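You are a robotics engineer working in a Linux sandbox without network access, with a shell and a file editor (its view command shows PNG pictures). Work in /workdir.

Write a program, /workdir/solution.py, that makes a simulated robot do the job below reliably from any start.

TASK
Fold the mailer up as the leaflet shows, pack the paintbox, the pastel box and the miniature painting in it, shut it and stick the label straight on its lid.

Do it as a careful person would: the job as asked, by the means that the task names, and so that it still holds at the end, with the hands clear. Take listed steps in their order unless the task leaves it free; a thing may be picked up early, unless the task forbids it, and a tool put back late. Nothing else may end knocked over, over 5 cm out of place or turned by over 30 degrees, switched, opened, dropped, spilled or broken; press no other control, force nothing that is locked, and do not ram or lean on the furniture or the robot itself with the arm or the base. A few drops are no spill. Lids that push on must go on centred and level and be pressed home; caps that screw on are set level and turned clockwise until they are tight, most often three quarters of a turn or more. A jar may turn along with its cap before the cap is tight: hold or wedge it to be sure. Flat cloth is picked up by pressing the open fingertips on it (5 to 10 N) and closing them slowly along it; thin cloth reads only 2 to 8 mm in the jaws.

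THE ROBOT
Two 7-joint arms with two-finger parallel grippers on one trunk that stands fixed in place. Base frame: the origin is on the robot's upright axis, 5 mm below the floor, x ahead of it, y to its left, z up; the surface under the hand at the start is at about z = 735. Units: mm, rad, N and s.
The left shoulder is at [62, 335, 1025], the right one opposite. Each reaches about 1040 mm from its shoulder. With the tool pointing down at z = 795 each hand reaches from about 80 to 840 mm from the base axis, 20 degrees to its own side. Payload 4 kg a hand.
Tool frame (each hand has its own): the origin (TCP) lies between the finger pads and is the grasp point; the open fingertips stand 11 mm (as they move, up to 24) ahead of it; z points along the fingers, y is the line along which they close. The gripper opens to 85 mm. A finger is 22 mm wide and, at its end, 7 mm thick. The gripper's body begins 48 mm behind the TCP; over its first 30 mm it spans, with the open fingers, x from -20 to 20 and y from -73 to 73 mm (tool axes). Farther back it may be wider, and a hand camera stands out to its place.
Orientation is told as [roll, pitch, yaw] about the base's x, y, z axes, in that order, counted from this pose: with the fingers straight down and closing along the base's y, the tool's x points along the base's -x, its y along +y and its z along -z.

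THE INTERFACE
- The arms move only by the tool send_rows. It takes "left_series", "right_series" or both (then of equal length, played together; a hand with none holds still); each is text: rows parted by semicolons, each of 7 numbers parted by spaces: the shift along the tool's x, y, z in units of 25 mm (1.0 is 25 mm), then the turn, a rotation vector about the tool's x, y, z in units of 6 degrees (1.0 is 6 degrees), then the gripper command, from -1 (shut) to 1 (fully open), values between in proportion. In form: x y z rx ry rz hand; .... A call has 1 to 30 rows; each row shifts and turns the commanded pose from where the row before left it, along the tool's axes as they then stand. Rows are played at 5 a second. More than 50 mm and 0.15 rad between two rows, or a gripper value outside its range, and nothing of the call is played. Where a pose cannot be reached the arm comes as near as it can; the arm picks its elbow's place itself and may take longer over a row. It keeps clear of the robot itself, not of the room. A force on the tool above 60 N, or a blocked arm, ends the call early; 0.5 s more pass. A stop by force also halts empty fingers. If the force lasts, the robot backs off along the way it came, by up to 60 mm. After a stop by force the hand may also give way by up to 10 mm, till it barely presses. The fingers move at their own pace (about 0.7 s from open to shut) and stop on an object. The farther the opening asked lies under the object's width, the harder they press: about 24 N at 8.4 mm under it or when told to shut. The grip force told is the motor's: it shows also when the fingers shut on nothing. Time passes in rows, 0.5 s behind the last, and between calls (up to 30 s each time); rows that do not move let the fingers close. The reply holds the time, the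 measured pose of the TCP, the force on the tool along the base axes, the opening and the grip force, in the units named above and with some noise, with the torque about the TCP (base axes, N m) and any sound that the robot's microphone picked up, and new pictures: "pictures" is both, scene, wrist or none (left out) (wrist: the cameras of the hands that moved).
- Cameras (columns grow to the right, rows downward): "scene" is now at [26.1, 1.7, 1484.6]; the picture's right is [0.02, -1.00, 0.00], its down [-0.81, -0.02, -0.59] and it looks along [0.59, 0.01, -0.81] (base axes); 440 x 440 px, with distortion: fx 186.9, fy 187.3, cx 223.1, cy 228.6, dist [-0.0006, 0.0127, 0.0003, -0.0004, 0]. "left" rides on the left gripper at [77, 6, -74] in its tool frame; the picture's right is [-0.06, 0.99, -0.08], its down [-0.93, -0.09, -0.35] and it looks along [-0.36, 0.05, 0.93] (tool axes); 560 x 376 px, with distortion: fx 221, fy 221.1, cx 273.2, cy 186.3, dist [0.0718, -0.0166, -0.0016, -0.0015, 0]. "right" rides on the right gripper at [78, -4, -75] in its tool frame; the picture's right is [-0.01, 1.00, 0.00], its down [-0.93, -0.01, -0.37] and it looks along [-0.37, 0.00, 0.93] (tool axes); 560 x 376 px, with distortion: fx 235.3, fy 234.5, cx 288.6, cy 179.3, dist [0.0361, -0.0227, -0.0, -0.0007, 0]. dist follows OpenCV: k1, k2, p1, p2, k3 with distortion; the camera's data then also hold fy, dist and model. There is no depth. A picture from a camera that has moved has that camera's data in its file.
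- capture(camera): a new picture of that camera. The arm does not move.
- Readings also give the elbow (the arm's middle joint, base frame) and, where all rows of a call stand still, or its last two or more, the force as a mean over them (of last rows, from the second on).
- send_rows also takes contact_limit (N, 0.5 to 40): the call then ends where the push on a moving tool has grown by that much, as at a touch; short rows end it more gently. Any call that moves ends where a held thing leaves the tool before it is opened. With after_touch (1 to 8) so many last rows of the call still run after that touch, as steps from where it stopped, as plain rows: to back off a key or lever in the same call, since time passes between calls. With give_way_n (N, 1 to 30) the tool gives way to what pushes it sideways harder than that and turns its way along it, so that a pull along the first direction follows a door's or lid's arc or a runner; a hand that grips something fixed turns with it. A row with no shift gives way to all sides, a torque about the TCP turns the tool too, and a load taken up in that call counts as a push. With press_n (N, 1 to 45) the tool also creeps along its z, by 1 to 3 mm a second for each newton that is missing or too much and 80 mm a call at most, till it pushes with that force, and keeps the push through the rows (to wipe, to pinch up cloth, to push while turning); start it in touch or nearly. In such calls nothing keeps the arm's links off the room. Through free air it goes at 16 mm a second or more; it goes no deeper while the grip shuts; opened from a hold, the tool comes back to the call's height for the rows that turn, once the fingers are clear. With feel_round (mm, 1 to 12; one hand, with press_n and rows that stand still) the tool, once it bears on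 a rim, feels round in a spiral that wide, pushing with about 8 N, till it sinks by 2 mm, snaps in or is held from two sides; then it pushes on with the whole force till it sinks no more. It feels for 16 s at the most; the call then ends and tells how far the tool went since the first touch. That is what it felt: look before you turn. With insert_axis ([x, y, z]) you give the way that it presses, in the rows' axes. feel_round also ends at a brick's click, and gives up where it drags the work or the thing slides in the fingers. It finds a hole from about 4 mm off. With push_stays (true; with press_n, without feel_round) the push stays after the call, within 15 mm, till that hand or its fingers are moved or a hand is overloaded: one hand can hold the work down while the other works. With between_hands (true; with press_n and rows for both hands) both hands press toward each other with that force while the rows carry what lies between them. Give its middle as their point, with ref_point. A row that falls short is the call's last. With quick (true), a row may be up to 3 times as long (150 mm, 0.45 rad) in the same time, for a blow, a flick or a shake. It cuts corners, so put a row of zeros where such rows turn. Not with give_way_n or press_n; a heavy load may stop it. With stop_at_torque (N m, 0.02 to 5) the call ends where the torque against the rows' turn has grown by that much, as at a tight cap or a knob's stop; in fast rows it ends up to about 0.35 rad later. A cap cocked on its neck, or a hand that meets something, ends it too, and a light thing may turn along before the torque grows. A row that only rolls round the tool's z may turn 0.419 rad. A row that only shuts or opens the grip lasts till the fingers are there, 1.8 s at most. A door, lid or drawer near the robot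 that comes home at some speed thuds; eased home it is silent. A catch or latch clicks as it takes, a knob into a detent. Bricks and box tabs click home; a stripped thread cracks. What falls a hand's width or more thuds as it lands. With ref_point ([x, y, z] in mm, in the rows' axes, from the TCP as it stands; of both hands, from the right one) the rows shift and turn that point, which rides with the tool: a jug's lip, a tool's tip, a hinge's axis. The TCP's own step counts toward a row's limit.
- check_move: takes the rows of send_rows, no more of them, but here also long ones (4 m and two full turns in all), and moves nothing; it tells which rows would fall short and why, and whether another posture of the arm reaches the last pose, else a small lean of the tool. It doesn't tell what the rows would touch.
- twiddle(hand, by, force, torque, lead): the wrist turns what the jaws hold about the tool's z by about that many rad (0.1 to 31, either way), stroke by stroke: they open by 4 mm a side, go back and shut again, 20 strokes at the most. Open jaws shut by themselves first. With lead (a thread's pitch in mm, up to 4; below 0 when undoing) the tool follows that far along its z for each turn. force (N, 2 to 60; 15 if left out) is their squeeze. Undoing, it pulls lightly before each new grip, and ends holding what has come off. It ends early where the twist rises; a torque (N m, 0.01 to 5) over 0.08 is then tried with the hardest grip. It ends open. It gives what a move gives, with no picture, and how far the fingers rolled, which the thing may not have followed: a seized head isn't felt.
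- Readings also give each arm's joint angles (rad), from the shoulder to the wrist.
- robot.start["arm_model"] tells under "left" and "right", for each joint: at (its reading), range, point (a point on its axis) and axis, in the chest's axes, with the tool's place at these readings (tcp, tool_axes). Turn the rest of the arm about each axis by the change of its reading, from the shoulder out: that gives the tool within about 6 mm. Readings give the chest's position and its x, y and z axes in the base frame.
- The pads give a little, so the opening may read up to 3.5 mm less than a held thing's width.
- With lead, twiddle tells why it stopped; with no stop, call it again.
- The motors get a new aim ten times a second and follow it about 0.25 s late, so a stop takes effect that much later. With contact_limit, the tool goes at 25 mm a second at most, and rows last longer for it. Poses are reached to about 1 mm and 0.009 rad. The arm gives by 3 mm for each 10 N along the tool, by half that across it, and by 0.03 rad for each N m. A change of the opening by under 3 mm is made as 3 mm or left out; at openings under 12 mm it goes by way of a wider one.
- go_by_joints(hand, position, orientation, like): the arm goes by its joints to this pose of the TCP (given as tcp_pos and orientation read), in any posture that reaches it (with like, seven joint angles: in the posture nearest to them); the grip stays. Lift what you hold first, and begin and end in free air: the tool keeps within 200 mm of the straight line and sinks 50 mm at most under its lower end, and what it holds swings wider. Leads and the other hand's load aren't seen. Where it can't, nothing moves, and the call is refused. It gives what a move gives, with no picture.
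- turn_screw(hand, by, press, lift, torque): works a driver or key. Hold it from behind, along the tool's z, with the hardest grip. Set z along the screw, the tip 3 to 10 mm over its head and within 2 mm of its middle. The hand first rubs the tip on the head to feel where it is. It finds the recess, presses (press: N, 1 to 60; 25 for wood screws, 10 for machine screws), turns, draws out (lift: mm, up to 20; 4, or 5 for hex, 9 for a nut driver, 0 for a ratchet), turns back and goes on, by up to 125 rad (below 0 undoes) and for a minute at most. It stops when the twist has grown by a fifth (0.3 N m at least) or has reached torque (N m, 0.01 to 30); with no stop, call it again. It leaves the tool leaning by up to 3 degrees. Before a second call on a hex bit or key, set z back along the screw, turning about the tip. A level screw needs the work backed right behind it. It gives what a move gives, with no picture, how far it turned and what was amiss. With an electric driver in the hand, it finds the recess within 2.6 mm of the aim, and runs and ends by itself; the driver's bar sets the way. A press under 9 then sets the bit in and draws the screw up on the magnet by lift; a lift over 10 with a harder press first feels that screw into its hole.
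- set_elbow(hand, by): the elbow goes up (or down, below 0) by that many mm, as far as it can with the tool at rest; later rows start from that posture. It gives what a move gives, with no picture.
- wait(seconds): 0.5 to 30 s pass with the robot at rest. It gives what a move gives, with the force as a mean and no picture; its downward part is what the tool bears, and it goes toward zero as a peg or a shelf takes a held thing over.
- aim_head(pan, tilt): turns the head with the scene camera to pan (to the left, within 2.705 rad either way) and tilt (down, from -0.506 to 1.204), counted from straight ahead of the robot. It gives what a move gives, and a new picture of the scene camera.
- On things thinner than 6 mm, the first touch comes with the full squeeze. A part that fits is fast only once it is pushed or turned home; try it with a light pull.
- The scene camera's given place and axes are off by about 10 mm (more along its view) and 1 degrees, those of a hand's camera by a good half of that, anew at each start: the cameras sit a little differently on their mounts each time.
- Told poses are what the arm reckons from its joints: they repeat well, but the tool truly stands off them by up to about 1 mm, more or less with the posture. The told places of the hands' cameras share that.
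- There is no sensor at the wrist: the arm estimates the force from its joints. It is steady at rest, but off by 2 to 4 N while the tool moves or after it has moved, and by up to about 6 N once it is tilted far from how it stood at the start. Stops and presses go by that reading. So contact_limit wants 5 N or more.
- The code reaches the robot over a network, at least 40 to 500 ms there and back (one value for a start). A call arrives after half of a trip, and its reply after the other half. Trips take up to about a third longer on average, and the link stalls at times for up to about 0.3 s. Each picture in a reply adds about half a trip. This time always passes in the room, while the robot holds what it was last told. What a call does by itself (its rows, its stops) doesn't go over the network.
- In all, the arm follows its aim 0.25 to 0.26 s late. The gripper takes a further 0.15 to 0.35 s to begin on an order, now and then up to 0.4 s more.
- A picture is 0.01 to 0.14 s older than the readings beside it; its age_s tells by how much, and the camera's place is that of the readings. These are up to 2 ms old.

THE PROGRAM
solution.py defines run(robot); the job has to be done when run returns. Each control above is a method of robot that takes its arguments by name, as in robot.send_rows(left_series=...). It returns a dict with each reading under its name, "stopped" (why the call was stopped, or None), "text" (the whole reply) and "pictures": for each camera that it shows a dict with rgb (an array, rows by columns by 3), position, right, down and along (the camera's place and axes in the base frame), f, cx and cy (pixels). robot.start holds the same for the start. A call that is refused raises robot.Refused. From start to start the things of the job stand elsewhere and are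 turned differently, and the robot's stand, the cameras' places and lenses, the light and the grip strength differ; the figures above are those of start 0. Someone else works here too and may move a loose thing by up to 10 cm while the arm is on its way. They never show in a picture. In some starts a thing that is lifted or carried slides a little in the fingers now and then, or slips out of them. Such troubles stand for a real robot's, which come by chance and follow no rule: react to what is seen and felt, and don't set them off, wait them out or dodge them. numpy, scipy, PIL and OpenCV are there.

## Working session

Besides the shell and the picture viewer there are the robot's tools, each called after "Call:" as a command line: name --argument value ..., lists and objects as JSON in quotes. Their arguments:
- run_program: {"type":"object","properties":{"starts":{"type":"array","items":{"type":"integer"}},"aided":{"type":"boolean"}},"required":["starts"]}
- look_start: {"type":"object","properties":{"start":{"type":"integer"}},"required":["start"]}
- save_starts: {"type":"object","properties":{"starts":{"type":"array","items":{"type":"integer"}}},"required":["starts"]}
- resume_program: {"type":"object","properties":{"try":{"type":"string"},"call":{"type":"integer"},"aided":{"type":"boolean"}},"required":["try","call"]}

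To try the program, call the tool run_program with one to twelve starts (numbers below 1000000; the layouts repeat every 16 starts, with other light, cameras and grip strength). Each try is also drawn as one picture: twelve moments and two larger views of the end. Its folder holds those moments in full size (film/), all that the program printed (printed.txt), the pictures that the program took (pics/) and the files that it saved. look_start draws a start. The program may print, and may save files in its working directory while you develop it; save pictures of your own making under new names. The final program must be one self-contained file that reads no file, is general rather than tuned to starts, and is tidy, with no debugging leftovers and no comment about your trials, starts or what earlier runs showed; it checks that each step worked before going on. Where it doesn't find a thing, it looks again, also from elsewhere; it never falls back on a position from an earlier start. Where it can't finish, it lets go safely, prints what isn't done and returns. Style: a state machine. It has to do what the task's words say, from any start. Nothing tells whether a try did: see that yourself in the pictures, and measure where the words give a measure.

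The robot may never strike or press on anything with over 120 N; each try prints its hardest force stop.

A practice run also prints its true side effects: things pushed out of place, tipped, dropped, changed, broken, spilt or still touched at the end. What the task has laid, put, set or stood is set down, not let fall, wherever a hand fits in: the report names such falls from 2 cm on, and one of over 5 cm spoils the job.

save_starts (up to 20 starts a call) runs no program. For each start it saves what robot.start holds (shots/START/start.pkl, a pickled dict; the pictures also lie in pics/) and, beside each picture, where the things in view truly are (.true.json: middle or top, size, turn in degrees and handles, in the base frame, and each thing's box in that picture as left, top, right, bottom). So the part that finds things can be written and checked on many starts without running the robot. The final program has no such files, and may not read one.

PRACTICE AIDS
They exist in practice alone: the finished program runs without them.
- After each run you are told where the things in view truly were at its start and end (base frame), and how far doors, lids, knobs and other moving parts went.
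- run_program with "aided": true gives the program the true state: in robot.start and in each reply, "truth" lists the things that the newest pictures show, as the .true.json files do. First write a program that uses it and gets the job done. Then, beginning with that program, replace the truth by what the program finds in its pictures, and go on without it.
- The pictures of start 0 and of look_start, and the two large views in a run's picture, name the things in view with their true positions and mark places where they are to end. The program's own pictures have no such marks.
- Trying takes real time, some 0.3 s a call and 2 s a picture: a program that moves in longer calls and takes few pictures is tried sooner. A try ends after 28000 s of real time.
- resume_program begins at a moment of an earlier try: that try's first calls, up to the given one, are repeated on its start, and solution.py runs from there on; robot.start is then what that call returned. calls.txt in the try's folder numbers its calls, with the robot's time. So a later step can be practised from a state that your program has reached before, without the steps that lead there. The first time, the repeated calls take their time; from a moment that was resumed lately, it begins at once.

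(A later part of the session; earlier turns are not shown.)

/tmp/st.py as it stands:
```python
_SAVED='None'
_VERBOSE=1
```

View /tmp/m.png

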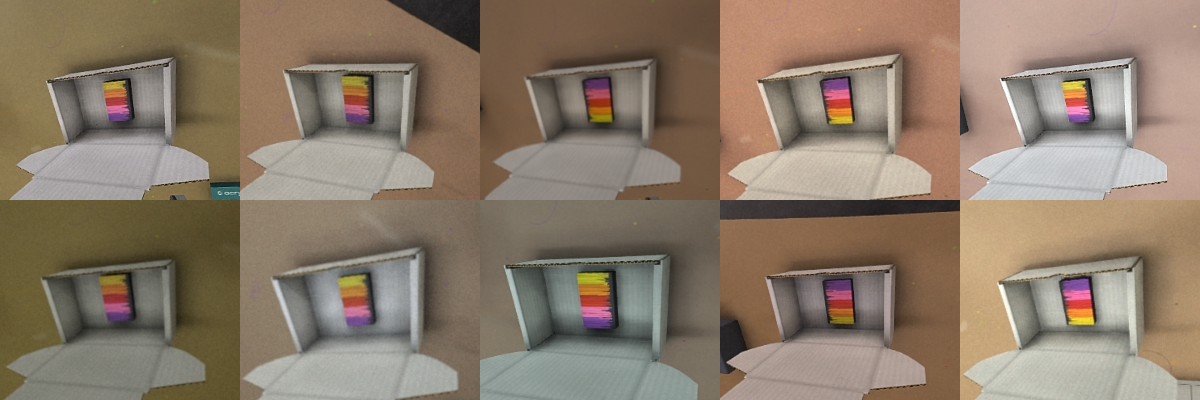

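```bash
cd /workdir && wc -l dev/src/*.py && cat dev/mk.sh && tail -40 /tmp/dry.txt
```

```text
   188 dev/src/a_geometry.py
   171 dev/src/b_arm.py
   233 dev/src/c_rig.py
   158 dev/src/d_mailer.py
   163 dev/src/e_vision.py
   232 dev/src/f_survey.py
   232 dev/src/g_moves.py
   145 dev/src/h_plan.py
   807 dev/src/j_job.py
    83 dev/src/z_dev.py
  2412 total
#!/bin/bash
# mk.sh [try call] < extra code;  V=1 for a log of every call
cd /workdir
if [ -n "$1" ]; then echo "_SAVED=r'''$(grep -h "^{'n': $2," runs/$1*/data.txt runs/$1*/shots.txt | head -1)'''" > /tmp/st.py; else echo "_SAVED='None'" > /tmp/st.py; fi
echo "_VERBOSE=${V:-1}" >> /tmp/st.py
cat dev/src/[a-z]_*.py /tmp/st.py - > solution.py; python3 -c "import ast;ast.parse(open('solution.py').read())"
6 t1597 calls700 gbj147 slack0.05 raise_fro:540>follow:175 gap27 ((19, raise_bac:550>lift_edge:514), (-53, make_room:374>pick:452, 5)) (-1, 75)
13 t1512 calls675 gbj138 slack0.03 tack:785 gap27 ((18, raise_bac:550>lift_edge:514), (-13, make_room:374>pick:451, 4)) (-1, 75)
2 t1512 calls695 gbj130 slack0.06 shut:722>mailer_vi:244 gap27 ((15, raise_fro:530>pin:200), (0, align:394>drag_by_f:412, 8)) (1, 60)
5 t1401 calls626 gbj121 slack0.09 shut:711>approach:171 gap27 ((27, crease_wi:668>overfold:597), (14, align:394>drag_by_f:412, 8)) (1, 75)
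10 t1556 calls688 gbj151 slack0.08 tack:785 gap27 ((25, raise_bac:550>lift_edge:514), (19, raise_bac:552>follow:175, 8)) (1, 45)
0 t1629 calls713 gbj162 slack0.14 crease_fr:583>mailer_vi:244 gap27 ((50, fold_ears:609>overfold:597), (15, lay:774, 9)) (1, 75)
1 t1543 calls705 gbj138 slack0.19 lock_side:656>roll_side:634 gap27 ((29, raise_fro:530>pin:200), (18, align:394>drag_by_f:412, 8)) (1, 75)
3 t1514 calls680 gbj129 slack0.18 lock_side:656>roll_side:634 gap27 ((49, crease_wi:668>overfold:597), (9, align:394>drag_by_f:412, 8)) (1, 60)
4 t1494 calls665 gbj144 slack0.01 align:394>drag_by_f:412 gap27 ((49, crease_wi:668>overfold:599), (23, raise_bac:550>lift_edge:516, 4)) (1, 60)
7 t1503 calls684 gbj147 slack0.12 raise_fro:540>follow:175 gap27 ((49, crease_wi:668>overfold:599), (22, lock_side:656>roll_side:638, 8)) (1, 60)
8 t1486 calls691 gbj125 slack0.11 crease_fr:581 gap27 ((21, raise_bac:550>lift_edge:514), (12, align:394>drag_by_f:412, 9)) (1, 60)
9 t1416 calls643 gbj138 slack0.17 lock_side:656>roll_side:634 gap27 ((47, fold_ears:609>overfold:599), (22, lock_side:656>roll_side:638, 8)) (1, 60)
11 t1515 calls697 gbj132 slack0.17 crease_tu:686>follow:175 gap27 ((27, raise_fro:530>pin:200), (26, make_room:374>pick:451, 5)) (1, 75)
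12 t1579 calls707 gbj141 slack0.08 tack:785 gap27 ((20, raise_bac:550>lift_edge:514), (25, align:394>drag_by_f:412, 8)) (1, 60)
```

```bash
cd /workdir && cat dev/src/j_job.py
```

```text
# ---------------------------------------------------------------- the job

class State(Enum):
    SURVEY = "finding the mailer, the table and the label"
    CALIBRATE = "measuring the cameras against the blank"
    PLAN = "choosing where to work"
    MAKE_ROOM = "moving the goods out of the blank's way"
    ALIGN_BLANK = "sliding the blank into reach"
    RAISE_FRONT = "raising the front wall"
    RAISE_BACK = "raising the back wall"
    CREASE_BACK = "creasing the back wall"
    CREASE_FRONT = "creasing the front wall"
    ALIGN_RIGHT = "sliding the mailer to the right hand"
    RIGHT_EARS = "folding the right ears in"
    SQUARE_WALLS = "setting the front and back walls upright"
    RIGHT_SIDE = "rolling and locking the right side"
    ALIGN_LEFT = "sliding the mailer to the left hand"
    LEFT_EARS = "folding the left ears in"
    LEFT_SIDE = "rolling and locking the left side"
    ALIGN_TRAY = "sliding the mailer to where it is shut"
    PACK_PAINTING = "packing the miniature painting"
    PACK_PASTELS = "packing the pastel box"
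    PACK_PAINTBOX = "packing the paintbox"
    FIRST_WING = "creasing the lid's first wing"
    SECOND_WING = "creasing the lid's second wing"
    CREASE_TUCK = "creasing the tuck flap"
    SHUT = "shutting the lid"
    PEEL = "peeling the label off"
    LAY = "laying the label on the lid"
    TACK = "tacking the label down and letting go of it"
    SMOOTH = "pressing the label down"
    FINISH = "taking the hands away"


ATTEMPTS = 6
USUAL_TABLE_HEIGHT = 730


def require(condition, complaint):
    if not condition:
        raise Trouble(complaint)


class Job:
    """The state machine. Each state checks its own result, and is taken up again after a trouble."""

    def __init__(self, robot):
        self.rig = Rig(robot)
        self.hands = self.rig.hands
        self.mounts = {camera: np.zeros(7) for camera in ("scene", *NAMES.values())}
        self.mailer = self.table = self.label = self.places = self.stage = self.label_grip = None
        self.items, self.holds, self.carried = {}, {}, {}
        self.locked_creases, self.stack_height = set(), CARD

    def run(self):
        states, failures = list(State), 0
        while states and failures < ATTEMPTS:
            try:
                if failures and self.places:
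                    self.take_stock(failures)
                self.step(states[0])
                states, failures = states[1:], 0
            except Trouble as trouble:
                print(f"Trouble while {states[0].value}: {trouble}")
                failures += 1
                self.for_both_hands(self.let_go)
        if states:
            self.for_both_hands(self.give_up)
            print("Not done: " + "; ".join(state.value for state in states))
        else:
            print("The mailer is packed, shut and labelled.")

    def step(self, state):
        action, *arguments = {
            State.SURVEY: [self.survey],
            State.CALIBRATE: [self.calibrate],
            State.PLAN: [self.plan],
            State.MAKE_ROOM: [self.make_room],
            State.ALIGN_BLANK: [self.align, WALLS],
            State.RAISE_FRONT: [self.raise_front],
            State.RAISE_BACK: [self.raise_back],
            State.CREASE_BACK: [self.crease_back],
            State.CREASE_FRONT: [self.crease_front],
            State.ALIGN_RIGHT: [self.align, RIGHT_SIDE],
            State.RIGHT_EARS: [self.fold_ears, RIGHT],
            State.SQUARE_WALLS: [self.square_walls],
            State.RIGHT_SIDE: [self.lock_side, RIGHT],
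            State.ALIGN_LEFT: [self.align, LEFT_SIDE],
            State.LEFT_EARS: [self.fold_ears, LEFT],
            State.LEFT_SIDE: [self.lock_side, LEFT],
            State.ALIGN_TRAY: [self.align, CLOSING],
            State.PACK_PAINTING: [self.pack, PAINTING],
            State.PACK_PASTELS: [self.pack, PASTELS],
            State.PACK_PAINTBOX: [self.pack, PAINTBOX],
            State.FIRST_WING: [self.crease_wing, -1],
            State.SECOND_WING: [self.crease_wing, 1],
            State.CREASE_TUCK: [self.crease_tuck],
            State.SHUT: [self.shut],
            State.PEEL: [self.peel],
            State.LAY: [self.lay],
            State.TACK: [self.tack],
            State.SMOOTH: [self.smooth],
            State.FINISH: [self.finish],
        }[state]
        action(*arguments)

    def take_stock(self, failures):
        """After a trouble, begin afresh: take the free arms aside, look at the mailer, and slide it back if it has strayed."""
        for side, hand in self.hands.items():
            if not len(hand.load):
                self.stand_aside(side)
        self.inspect(self.free_side())
        has_handle = self.locked_creases or self.mailer.angle((OUTER, RIGHT)) < 12
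        is_packing = self.carried or self.stack_height > CARD
        tolerance = 1.5 if failures == 1 else 0.5
        if self.stage is not None and has_handle and not is_packing and self.straying() > tolerance:
            self.align(self.stage, tolerance)

    @staticmethod
    def for_both_hands(action):
        for side in SIDES:
            try:
                action(side)
            except Trouble as trouble:
                print(f"Trouble while letting go: {trouble}")

    def let_go(self, side):
        """Take a hand off its work, and note where a thing has fallen that it no longer carries."""
        hand = self.hands[side]
        if side in self.carried and hand.is_empty:
            name, item, grip = self.carried.pop(side)
            self.items[name], hand.load = item.moved((hand.pose.p - grip.p) * (1, 1, 0)), NO_LOAD
        self.withdraw(side)

    def give_up(self, side):
        hand = self.hands[side]
        if side in self.carried:
            self.put_aside(side, self.floor_in_use())
        elif len(hand.load):
            way_in, peeling, carrying, _ = self.label_paths(*self.label_grip)
            hand.move([hand.aim.raised(carrying[0].p[2] - hand.aim.p[2]), carrying[0], *peeling[::-1], *way_in[::-1]], stride=15)
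            hand.load = NO_LOAD
        self.stand_aside(side)

    # ---- getting about

    def fixtures(self):
        return self.table.fixtures() + self.label.feeder()

    def blocks(self):
        return [self.table.top(), *self.fixtures(), *self.mailer.blocks(), *(item.block() for item in self.items.values())]

    def nearer_side(self, point):
        return min(SIDES, key=lambda side: length(point - self.hands[side].arm.shoulder))

    def free_side(self):
        """The side of the hand that can best be spared to look at the mailer."""
        return min(SIDES, key=lambda side: (len(self.hands[side].load), self.holds.get(side) == "gripping",
                                            length(self.mailer.frame.o - self.hands[side].arm.shoulder)))

    def reach(self, side, path):
        """Bring a hand to the start of a path; the other one makes way, unless it is at work."""
        self.withdraw(side)
        other = self.hands[-side]
        if -side not in self.holds and not len(other.load) and Surroundings([], *other.balls()).gaps(*swept_balls(path)).min() < 90:
            self.stand_aside(-side)
        self.hands[side].reach(path, self.blocks())

    def approach(self, side, path):
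        """Bring a hand to the start of a path in the mailer's frame."""
        self.reach(side, self.mailer.frame.path(path))

    def follow(self, side, path, **pace):
        self.holds.setdefault(side, "working")
        self.hands[side].move(self.mailer.frame.path(path), **pace)

    def withdraw(self, side):
        """Take a hand off whatever it works on, back along its fingers."""
        hand, hold = self.hands[side], self.holds.pop(side, None)
        if hold:
            hand.relax()
            if hold == "gripping":
                hand.grip(hand.pose.g + 18)
            hand.move([hand.aim.backed(70)], stride=20)

    def stand_aside(self, side):
        """Take an arm out of the way; if it is hemmed in, it first draws further back and up."""
        self.withdraw(side)
        hand = self.hands[side]
        try:
            hand.stand_aside(self.blocks())
        except Trouble:
            hand.move([hand.aim.backed(50).raised(50)], stride=10)
            hand.stand_aside(self.blocks())

    def pin(self, side, pose, force):
        """Hold the mailer down with a fingertip."""
        hand, down = self.hands[side], self.mailer.frame.pose(pose)
        if self.holds.get(side) != "pinning" or length(hand.pose.p - down.p) > 12:
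            self.approach(side, [pose.raised(60), pose, pose.raised(-force / 2)])
            self.follow(side, [pose.raised(6)])
            self.follow(side, [pose], stride=4)
            hand.move([down.moved(hand.lead(-force * Z))], stride=4, settle=2)
            self.holds[side] = "pinning"
        require(hand.push()[2] < -0.6 * force, "the fingertip does not bear on the mailer")

    def hold(self, side, pose, force, onward=()):
        """Hold the mailer by a locked side wall."""
        hand, path = self.hands[side], self.mailer.frame.path([pose, pose.raised(-force / 2), *onward])
        is_there = self.holds.get(side) == "gripping" and length(hand.pose.p - path[0].p) < 12
        if not is_there or hand.arm.ease(hand.joints[None], path[1:], Surroundings(hand.body))[0] < 0.2:
            self.approach(side, [pose.opened(36).backed(80), pose, pose.raised(-force / 2), *onward])
            self.holds[side] = "gripping"
            self.follow(side, [pose.opened(36).backed(3)], stride=12, settle=1)
            hand.grip(0)
        require(4 < hand.pose.g < 16, "the fingers are not round the side wall")
        hand.press(force)

    # ---- looking

    def view(self, camera):
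        picture = self.rig.picture(camera)
        centres, radii = zip(*(hand.balls() for hand in self.hands.values()))
        return View(picture, self.mounts[camera], np.vstack(centres), np.concatenate(radii))

    def look(self, side, eye, target, heading=None):
        """Take a picture of a target with a hand's camera, from an eye point or as near to it as suits the arm."""
        def pose_for(angle):
            R = tool_axes(target - eye, turn(Z, angle) @ X) @ turn(Y, 16)
            return Pose(eye - R @ vec(78, 0, -75), R, hand.aim.g)

        self.withdraw(side)
        hand = self.hands[side]
        to_shoulder = (hand.arm.shoulder - eye) * (1, 1, 0)
        eye = eye + unit(to_shoulder) * (length(to_shoulder) - np.clip(length(to_shoulder), 380, 520)) * 0.7
        heading = Frame(hand.aim.p, hand.aim.R).yaw if heading is None else side * heading
        self.reach(side, hand.easiest([[pose_for(heading - side * away)] for away in (0, 25, -25, 60, 110)], self.blocks()))
        self.rig.wait(0.5)
        return self.view(hand.name)

    def mailer_views(self, side):
        upright = level_frame(*self.mailer.frame.o, np.clip(wrapped(self.mailer.frame.yaw + 90), -45, 45) - 90)
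        target = self.mailer.frame.point((0, 45, 40))
        return [self.look(side, upright.point(eye), target) for eye in ((side * 230, -10, 300), (side * 150, -110, 360))]

    def inspect(self, side):
        """Look at the mailer with a hand, and find where it lies and how its loose creases stand."""
        for _ in range(3):
            views = self.mailer_views(side)
            found = track_mailer(views, self.mailer, [name for name in self.mailer.angles if name not in self.locked_creases])
            if agreement(views, found) > 0.5:
                self.mailer = found
                return views
            for away in SIDES:
                self.stand_aside(away)
            self.mailer = find_mailer(self.view("scene"), self.mailer, range(-45, 46, 3))
        raise Trouble("the mailer does not look as it should")

    def expect(self, folds):
        self.mailer = self.mailer.bent(folds)

    def search_item(self, name, view, middle, half_size, grain):
        plan = Plan(view, middle + Z * ITEM_HEIGHT, half_size, grain)
        hidden = mailer_cover(plan, view.eye, self.mailer)
        hidden |= plan.cover(cast(block.corners(), view.eye, plan.corner[2]) for block in self.table.leaflet[1:])
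        return find_item(name, plan, plan.seen & (self.table.inside(plan.points) > 0) & ~grown(hidden, 1))

    def spot_item(self, name):
        """Find an item on the table roughly with the head camera, or failing that with a hand's camera."""
        for side in SIDES:
            self.stand_aside(side)
        item = self.search_item(name, self.view("scene"), self.table.frame.o, (460, 720), 4)
        for x, y in product((-180, 20), (400, 130, -130, -400)):
            spot = self.table.frame.point((x, y, 0))
            item = item or self.search_item(name, self.look_down(spot, 330), spot, (250, 250), 3)
        if not item:
            raise Missing(f"the {name} is nowhere on the table")
        self.items[name] = item

    def lies_in_mailer(self, name, side):
        """Whether an item is to be seen on top of the stack."""
        view = self.inspect(side)[-1]
        plan = Plan(view, self.mailer.frame.point((0, 0, self.stack_height + ITEM_HEIGHT)), (180, 180), 2.5)
        is_inside = (abs(self.mailer.frame.local(plan.points)[..., :2]) < (86, 54)).all(-1)
        return find_item(name, plan, plan.seen & is_inside, 0.5) is not None

    def look_down(self, spot, height):
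        side = self.nearer_side(spot)
        self.stand_aside(-side)
        return self.look(side, spot + Z * height, spot)

    def measure_item(self, name):
        for _ in range(3):
            view = self.look_down(self.items[name].frame.o, 240)
            item = self.search_item(name, view, self.items[name].frame.o, (180, 180), 2.5)
            if item:
                item = item.shifted(*fit_edges([view], lambda values: item.shifted(*values), vec(8, 8, 5, 4, 3), (14, 7, 4)))
                is_in_the_middle = length(item.frame.o - self.items[name].frame.o) < 60
                self.items[name] = item
                if is_in_the_middle:
                    return item
            else:
                self.spot_item(name)
        raise Trouble(f"the {name} could not be made out")

    # ---- getting ready

    def survey(self):
        room = [Block(level_frame(0, 0, 0, 0), (near, -1000, 0), (1500, 1000, top)) for near, top in ((150, 830), (680, 1020))]
        for hand in self.hands.values():
            hand.stand_aside(room)
        self.rig.call("aim_head", pan=0, tilt=0.92)
        self.rig.wait(0.5)
        scene = self.view("scene")
        blank = find_mailer(scene, Mailer(level_frame(540, 0, USUAL_TABLE_HEIGHT, 0), {}), range(0, 360, 3))
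        self.mailer = fit_level([scene], blank, (15, 15, 4), (3, 2.5))
        require(agreement([scene], self.mailer) > 0.4, "no flat blank is to be seen")
        self.table = find_table(scene, self.mailer)
        self.label = find_label(scene, self.mailer, self.table)

    def calibrate(self):
        """Feel the table's height, and find from pictures of the blank how each camera really sits."""
< truncated lines 323-507 >
...+= ITEM_HEIGHT

    # ---- folding

    def lift_edge(self, side, walk, onward):
        """Feel for the card's face and edge, and work the fingertips under it; the posture also suits the onward path."""
        hand, frame = self.hands[side], self.mailer.frame
        self.approach(side, [walk.hover, *walk.path, *onward])
        self.follow(side, [walk.on_card.raised(6)], settle=1)
        error = Z * (frame.local(hand.feel(-Z, 14).p) - walk.on_card.p)
        before_edge = walk.at_edge.moved(error - 7 * walk.inward)
        self.follow(side, [walk.on_card.raised(12), before_edge.raised(12), before_edge.raised(0.2)], stride=20, settle=1)
        with suppress(Missing):
            offset = (frame.local(hand.feel(frame.R @ walk.inward, 12).p) - walk.at_edge.p) @ walk.inward
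            if abs(offset) < 2.5:
                error = error + walk.inward * offset
        self.follow(side, [before_edge.raised(3), before_edge], stride=4)
        for pose in walk.path:
            self.follow(side, [pose.moved(error)], stride=4, swing=0.06)

    def raise_front(self):
        side = self.places[WALLS].side
        hand = self.hands[-side]
        self.pin(-side, rocking_pin(-side, 6), 34)
        self.inspect(side)
        if self.mailer.angle(FRONT) < 18:
            raising = sweep(front_raising, 28, 66, 10)
            self.lift_edge(side, front_walk(side), raising)
            self.expect({FRONT: 28})
            self.follow(-side, [rocking_pin(-side, rock).moved(self.mailer.frame.local(hand.aim.p) - rocking_pin(-side, 6).p)
                                for rock in (0, -9)], swing=0.07)
            self.follow(side, raising, stride=6, settle=1)
            clear = front_raising(30).moved(0, -25, -5)
            self.follow(side, [front_raising(45), front_raising(30), clear, clear.raised(45)], stride=12)
            del self.holds[side]
            self.inspect(side)
        require(self.mailer.angle(FRONT) > 18, "the front wall still lies flat")

    def raise_back(self):
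        side = self.places[WALLS].side
        self.pin(-side, middle_pin(-side), 36)
        self.inspect(side)
        raising = sweep(partial(back_raising, side), 10, 100, 4)
        self.lift_edge(side, tuck_walk(side), raising)
        self.expect({BACK: 39, LID: 1})
        self.follow(side, raising, stride=20, settle=1)
        self.follow(side, sweep(partial(back_raising, side), 94, 40, 9), stride=40)
        self.inspect(side)
        require(self.mailer.angle(BACK) > 25, "the back wall still lies flat")

    def crease_back(self):
        """Fold the back wall so far over that it springs back to upright."""
        side = self.places[WALLS].side
        self.pin(-side, flap_pin(-side), 45)
        self.inspect(side)
        raising = sweep(partial(back_raising, side), self.mailer.angle(BACK) - 10, 130, 8)
        pressing = [back_creasing(side, angle) for angle in (130, 138, 149)]
        self.approach(side, [raising[0].backed(70), *raising, *pressing])
        self.expect({BACK: 86, (EAR, RIGHT, BACK): -12, (EAR, LEFT, BACK): -12})
        self.follow(side, raising, stride=30, settle=1)
        self.follow(side, pressing[:2], stride=15)
        self.hands[side].bear(self.mailer.frame.pose(pressing[-1]), 30)
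        self.follow(side, [back_creasing(side, 135), back_creasing(side, 128), *sweep(partial(back_raising, side), 128, 70, 10)], stride=30)
        self.inspect(side)
        require(self.mailer.angle(BACK) > 80, "the back wall springs back too far")

    def crease_front(self):
        side = self.places[WALLS].side
        self.pin(-side, flap_pin(-side), 45)
        folding = sweep(partial(front_creasing, side), max(30, self.mailer.angle(FRONT) - 12), 136)
        self.approach(side, [folding[0].moved(0, -15, 60), *folding])
        self.expect({FRONT: 86, (EAR, RIGHT, FRONT): -9, (EAR, LEFT, FRONT): -9})
        self.follow(side, [folding[0].moved(0, -15, 0)])
        self.follow(side, folding, stride=12, settle=1)
        self.hands[side].bear(self.mailer.frame.pose(front_creasing(side, 149)), 30)
        self.follow(side, sweep(partial(front_creasing, side), 140, 70, 12), stride=20)
        self.inspect(side)
        require(self.mailer.angle(FRONT) > 80, "the front wall springs back too far")

    def steady_for(self, side):
        """Hold the mailer with the other hand for work on a side, and look at it."""
        if side == RIGHT:
            self.pin(LEFT, base_pin(LEFT), 35)
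        else:
            self.hold(RIGHT, deep_hold(RIGHT), 28)
        self.inspect(side)

    def overfold(self, side, crease, pose_at, utmost):
        """Push a small flap far round with the fingertips and keep it there, so that it springs back to about square."""
        folding = overfolding(pose_at, self.mailer.angle(crease), utmost)
        self.approach(side, folding)
        self.expect({crease: 90})
        self.follow(side, folding, stride=10, settle=1)
        self.rig.wait(10)
        self.follow(side, [*sweep(pose_at, utmost, 72, 15), pose_at(72).moved(side * 65, 0, 20)], stride=20)
        del self.holds[side]
        self.inspect(side)

    def fold_ears(self, side):
        self.steady_for(side)
        for wall in (BACK, FRONT):
            if self.mailer.angle((EAR, side, wall)) < 72:
                self.overfold(side, (EAR, side, wall), partial(ear_folding, side, wall, self.mailer.angle(wall)), 156)
            require(self.mailer.angle((EAR, side, wall)) >= 72, "an ear still stands out")

    def square_walls(self):
        self.steady_for(RIGHT)
        for wall, utmost in ((BACK, 96), (FRONT, 93)):
            if self.mailer.angle(wall) < 85:
                pushing = overfolding(partial(wall_squaring, RIGHT, wall), self.mailer.angle(wall), utmost, 4)
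                self.approach(RIGHT, pushing)
                self.expect({wall: 85})
                self.follow(RIGHT, pushing, stride=8, settle=15)
                self.follow(RIGHT, pushing[:0:-1], stride=3)
                self.withdraw(RIGHT)
        self.inspect(RIGHT)
        require(min(self.mailer.angle(BACK), self.mailer.angle(FRONT)) > 76, "a wall leans far out")

    def roll_side(self, side):
        """Raise a side flap, roll it over the ears and press its tabs into their slots."""
        self.steady_for(side)
        hand = self.hands[side]
        raised, rolled = self.mailer.angle((OUTER, side)), self.mailer.angle((TOP, side)) + self.mailer.angle((INNER, side))
        raising = sweep(partial(flap_raising, side), max(8, raised - 8), 90) if rolled < 45 else []
        rolling = sweep(partial(flap_rolling, side), 0 if raising else 80, 166)
        work = [*raising, *rolling, deep_hold(side), deep_hold(side).raised(-30)]
        if raised < 12:
            self.lift_edge(side, flap_walk(side), work)
        else:
            self.approach(side, [work[0].moved(side * 80, 0, 0), *work])
        self.expect({(OUTER, side): 50, (TOP, side): 40, (INNER, side): 60})
        self.follow(side, raising or rolling[:1], stride=14, settle=1)
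        self.follow(side, rolling, stride=8, settle=2)
        straddling = partial(wall_straddling, side, 20)
        self.follow(side, [straddling(39, 36)], stride=3, settle=2)
        self.follow(side, [straddling(19, 36)], stride=5, settle=1)
        self.holds[side] = "gripping"
        self.follow(side, [straddling(*step).opened(0) for step in ((19, 36), (19, 36), (20, 20))], stride=5, settle=2)
        for _ in range(2):
            self.follow(side, [straddling(21, hand.pose.g).opened(0)], stride=3, settle=3)
        require(4 < hand.pose.g < 26, "the side wall is not doubled between the fingers")
        home = self.mailer.frame.pose(deep_hold(side)).opened(0)
        for force in range(20, 60, 7):
            if hand.push()[2] > (-48 if self.rig.clicks < 2 else -30):
                hand.move([home.moved(hand.lead(-force * Z))], stride=2, settle=2)
        hand.press(25)

    def lock_side(self, side):
        if self.rig.clicks < 2:
            self.roll_side(side)
        require(self.rig.clicks >= 2, "the tabs did not click home")
        self.rig.clicks = 0
        self.expect({**locked(side), FRONT: 88, BACK: 88})
        self.locked_creases.update(locked(side))

    # ---- shutting

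    def crease_wing(self, which):
        side = which * self.places[CLOSING].side
        self.hold(-side, light_hold(-side), 8)
        self.inspect(side)
        self.overfold(side, (WING, side), partial(wing_folding, side, self.mailer.angles), 162)
        require(self.mailer.angle((WING, side)) > 86, "the wing still stands out")

    def crease_tuck(self):
        side = self.places[CLOSING].side
        self.hold(-side, light_hold(-side), 8)
        self.inspect(side)
        hand, pose_at = self.hands[side], partial(tuck_gripping, side, self.mailer.angles)
        folding = sweep(pose_at, self.mailer.angle(TUCK), 90)
        self.approach(side, [folding[0].opened(50).backed(110), *folding])
        self.expect({TUCK: 52})
        self.holds[side] = "gripping"
        self.follow(side, [folding[0].opened(50)], settle=1)
        hand.grip(0)
        self.follow(side, folding, settle=1)
        self.rig.wait(8)
        self.follow(side, sweep(pose_at, 90, 60))
        hand.grip(30)
        self.follow(side, [pose_at(60).opened(30).backed(90)])
        del self.holds[side]
        self.inspect(side)
        require(self.mailer.angle(TUCK) > 40, "the tuck flap still stands up")

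    def lid_angle(self):
        return self.mailer.angle(BACK) + self.mailer.angle(LID) - 91

    def shut(self):
        """Bring the lid down with its tuck flap held in, until the flap is behind the front wall, and press it home."""
        def clasping(lid, tuck=110, gap=0):
            return lid_clasping(side, {**TRAY, BACK: 91, LID: lid, TUCK: tuck}, gap)

        def pushing(lid, tilt=5, opening=80):
            return lid_pushing(side, {**TRAY, BACK: 91, LID: lid}, tilt, opening)

        side = self.places[CLOSING].side
        hand = self.hands[side]
        self.stand_aside(-side)
        self.inspect(side)
        lid = self.lid_angle()
        tucking = sweep(lambda tuck: clasping(lid, tuck, ramp(tuck, (52, 30), (100, 15))), self.mailer.angle(TUCK), 110)
        lowering = sweep(clasping, lid, 63, 4)
        pressing = [pushing(63, 25, 62), pushing(63, 15), *sweep(pushing, 65, 89, 5)] if lid < 62 else sweep(pushing, lid - 5, 89, 5)
        way = [*tucking, *lowering, *pressing] if lid < 62 else pressing
        self.approach(side, [way[0].moved(side * 30, 0, 60), *way])
        self.expect({BACK: 90, LID: 90, TUCK: 90})
        self.follow(side, [way[0].raised(25)], settle=1)
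        if lid < 62:
            self.follow(side, tucking, stride=6, settle=1)
            self.follow(side, lowering[:1], stride=3, settle=2)
            self.follow(side, lowering, settle=1)
        self.follow(side, pressing, stride=5, settle=1)
        hand.move([hand.aim.moved(hand.lead(-15 * Z))], stride=2, settle=2)
        self.rig.wait(10)
        hand.move([hand.aim.raised(40)], stride=5)
        self.inspect(side)
        require(self.lid_angle() > 85, "the lid is not down")
        self.locked_creases.update([TUCK, (WING, RIGHT), (WING, LEFT)])

    # ---- labelling

    def measure_label(self):
        for _ in range(3):
            side = self.nearer_side(self.label.frame.o)
            self.stand_aside(-side)
            views = [self.look(side, self.label.frame.point((x, -60, 220)), self.label.frame.o) for x in (-80, 80)]
            found = fit_level(views, self.label, (8, 8, 4, 2), (14, 7, 4, 2.5))
            if agreement(views, found) > 0.5:
                self.label = found
                return
            self.stand_aside(side)
            self.label = find_label(self.view("scene"), self.mailer, self.table)
        raise Trouble("the label is not on its feeder")

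    def label_paths(self, side, skew):
        """The way to the label's corner, the peeling, the carrying and the lowering over the lid."""
        pinch, laying = label_pinching(side, skew), self.mailer.frame.pose(label_laying(side, skew))
        peeling = sweep(lambda angle: pinch.swung(-16 * Y, turn(X, -angle)), 0, 30)
        peeling = self.label.frame.path([*peeling, peeling[-1].raised(60)])
        carrying = [pose.raised(self.table.frame.o[2] + 190 - pose.p[2]) for pose in (peeling[-1], laying)]
        return self.label.frame.path([pinch.opened(20).backed(50), pinch.opened(20)]), peeling, carrying, [laying]

    def peel(self):
        def merit(grip):
            path = sum(self.label_paths(*grip), [])
            return min(self.hands[grip[0]].merit(path, self.table.fixtures()), clearance(*swept_balls(path[:2]), self.mailer.blocks()).min() / 30,
                       clearance(*swept_balls([path[-1].backed(40)]), self.label.feeder()[:1]).min() / 30)

        self.measure_label()
        self.label_grip = side, _ = max(product(SIDES, (60, 75, 45)), key=merit)
        hand, paths = self.hands[side], self.label_paths(*self.label_grip)
        self.stand_aside(-side)
        hand.reach(sum(paths, []), self.blocks())
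        self.holds[side] = "gripping"
        hand.move(paths[0], stride=10, settle=1)
        hand.grip(0)
        hand.move(paths[1], stride=2, swing=0.05)
        del self.holds[side]
        hand.load = np.array([(0, 0, 60, 60)])
        hand.move(paths[2], stride=25, swing=0.1)
        self.view("scene")
        self.look(-side, self.mailer.frame.point((-side * 130, -40, 390)), self.mailer.frame.point((22, 0, 180)))

    def lay(self):
        """Lower the label until its far edge lies on the lid."""
        hand, (*_, (laying,)) = self.hands[self.label_grip[0]], self.label_paths(*self.label_grip)
        hand.move([laying.raised(35)], stride=15)
        hand.move([laying], stride=4, settle=2)

    def tack(self):
        side = self.label_grip[0]
        hand, tacking = self.hands[side], label_dabbing(-side, -side * 30, 33)
        self.approach(-side, [tacking.moved(-side * 40, 0, 75), tacking])
        self.dab(-side, tacking)
        if len(hand.load):
            hand.load = NO_LOAD
            hand.grip(12)
            hand.move([hand.aim.moved(self.mailer.frame.R @ vec(side * 12, -27, 6))], stride=3)
            hand.move([hand.aim.backed(25).raised(25)])
        self.stand_aside(side)

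    def dab(self, side, pose):
        hand = self.hands[side]
        self.follow(side, [pose.raised(20)])
        self.follow(side, [pose], stride=6)
        hand.move([hand.aim.moved(hand.lead(-9 * Z))], stride=3, settle=2)

    def smooth(self):
        side = -self.label_grip[0]
        for x, y in ((0, 32), (-33, 32), (33, 0), (0, 0), (-33, 0), (33, -32), (0, -32), (-33, -32)):
            self.hands[side].move([self.hands[side].aim.raised(24)])
            self.dab(side, label_dabbing(side, side * x, y))
        self.inspect(side)

    def finish(self):
        for side in SIDES:
            self.stand_aside(side)


def run(robot):
    Job(robot).run()
```

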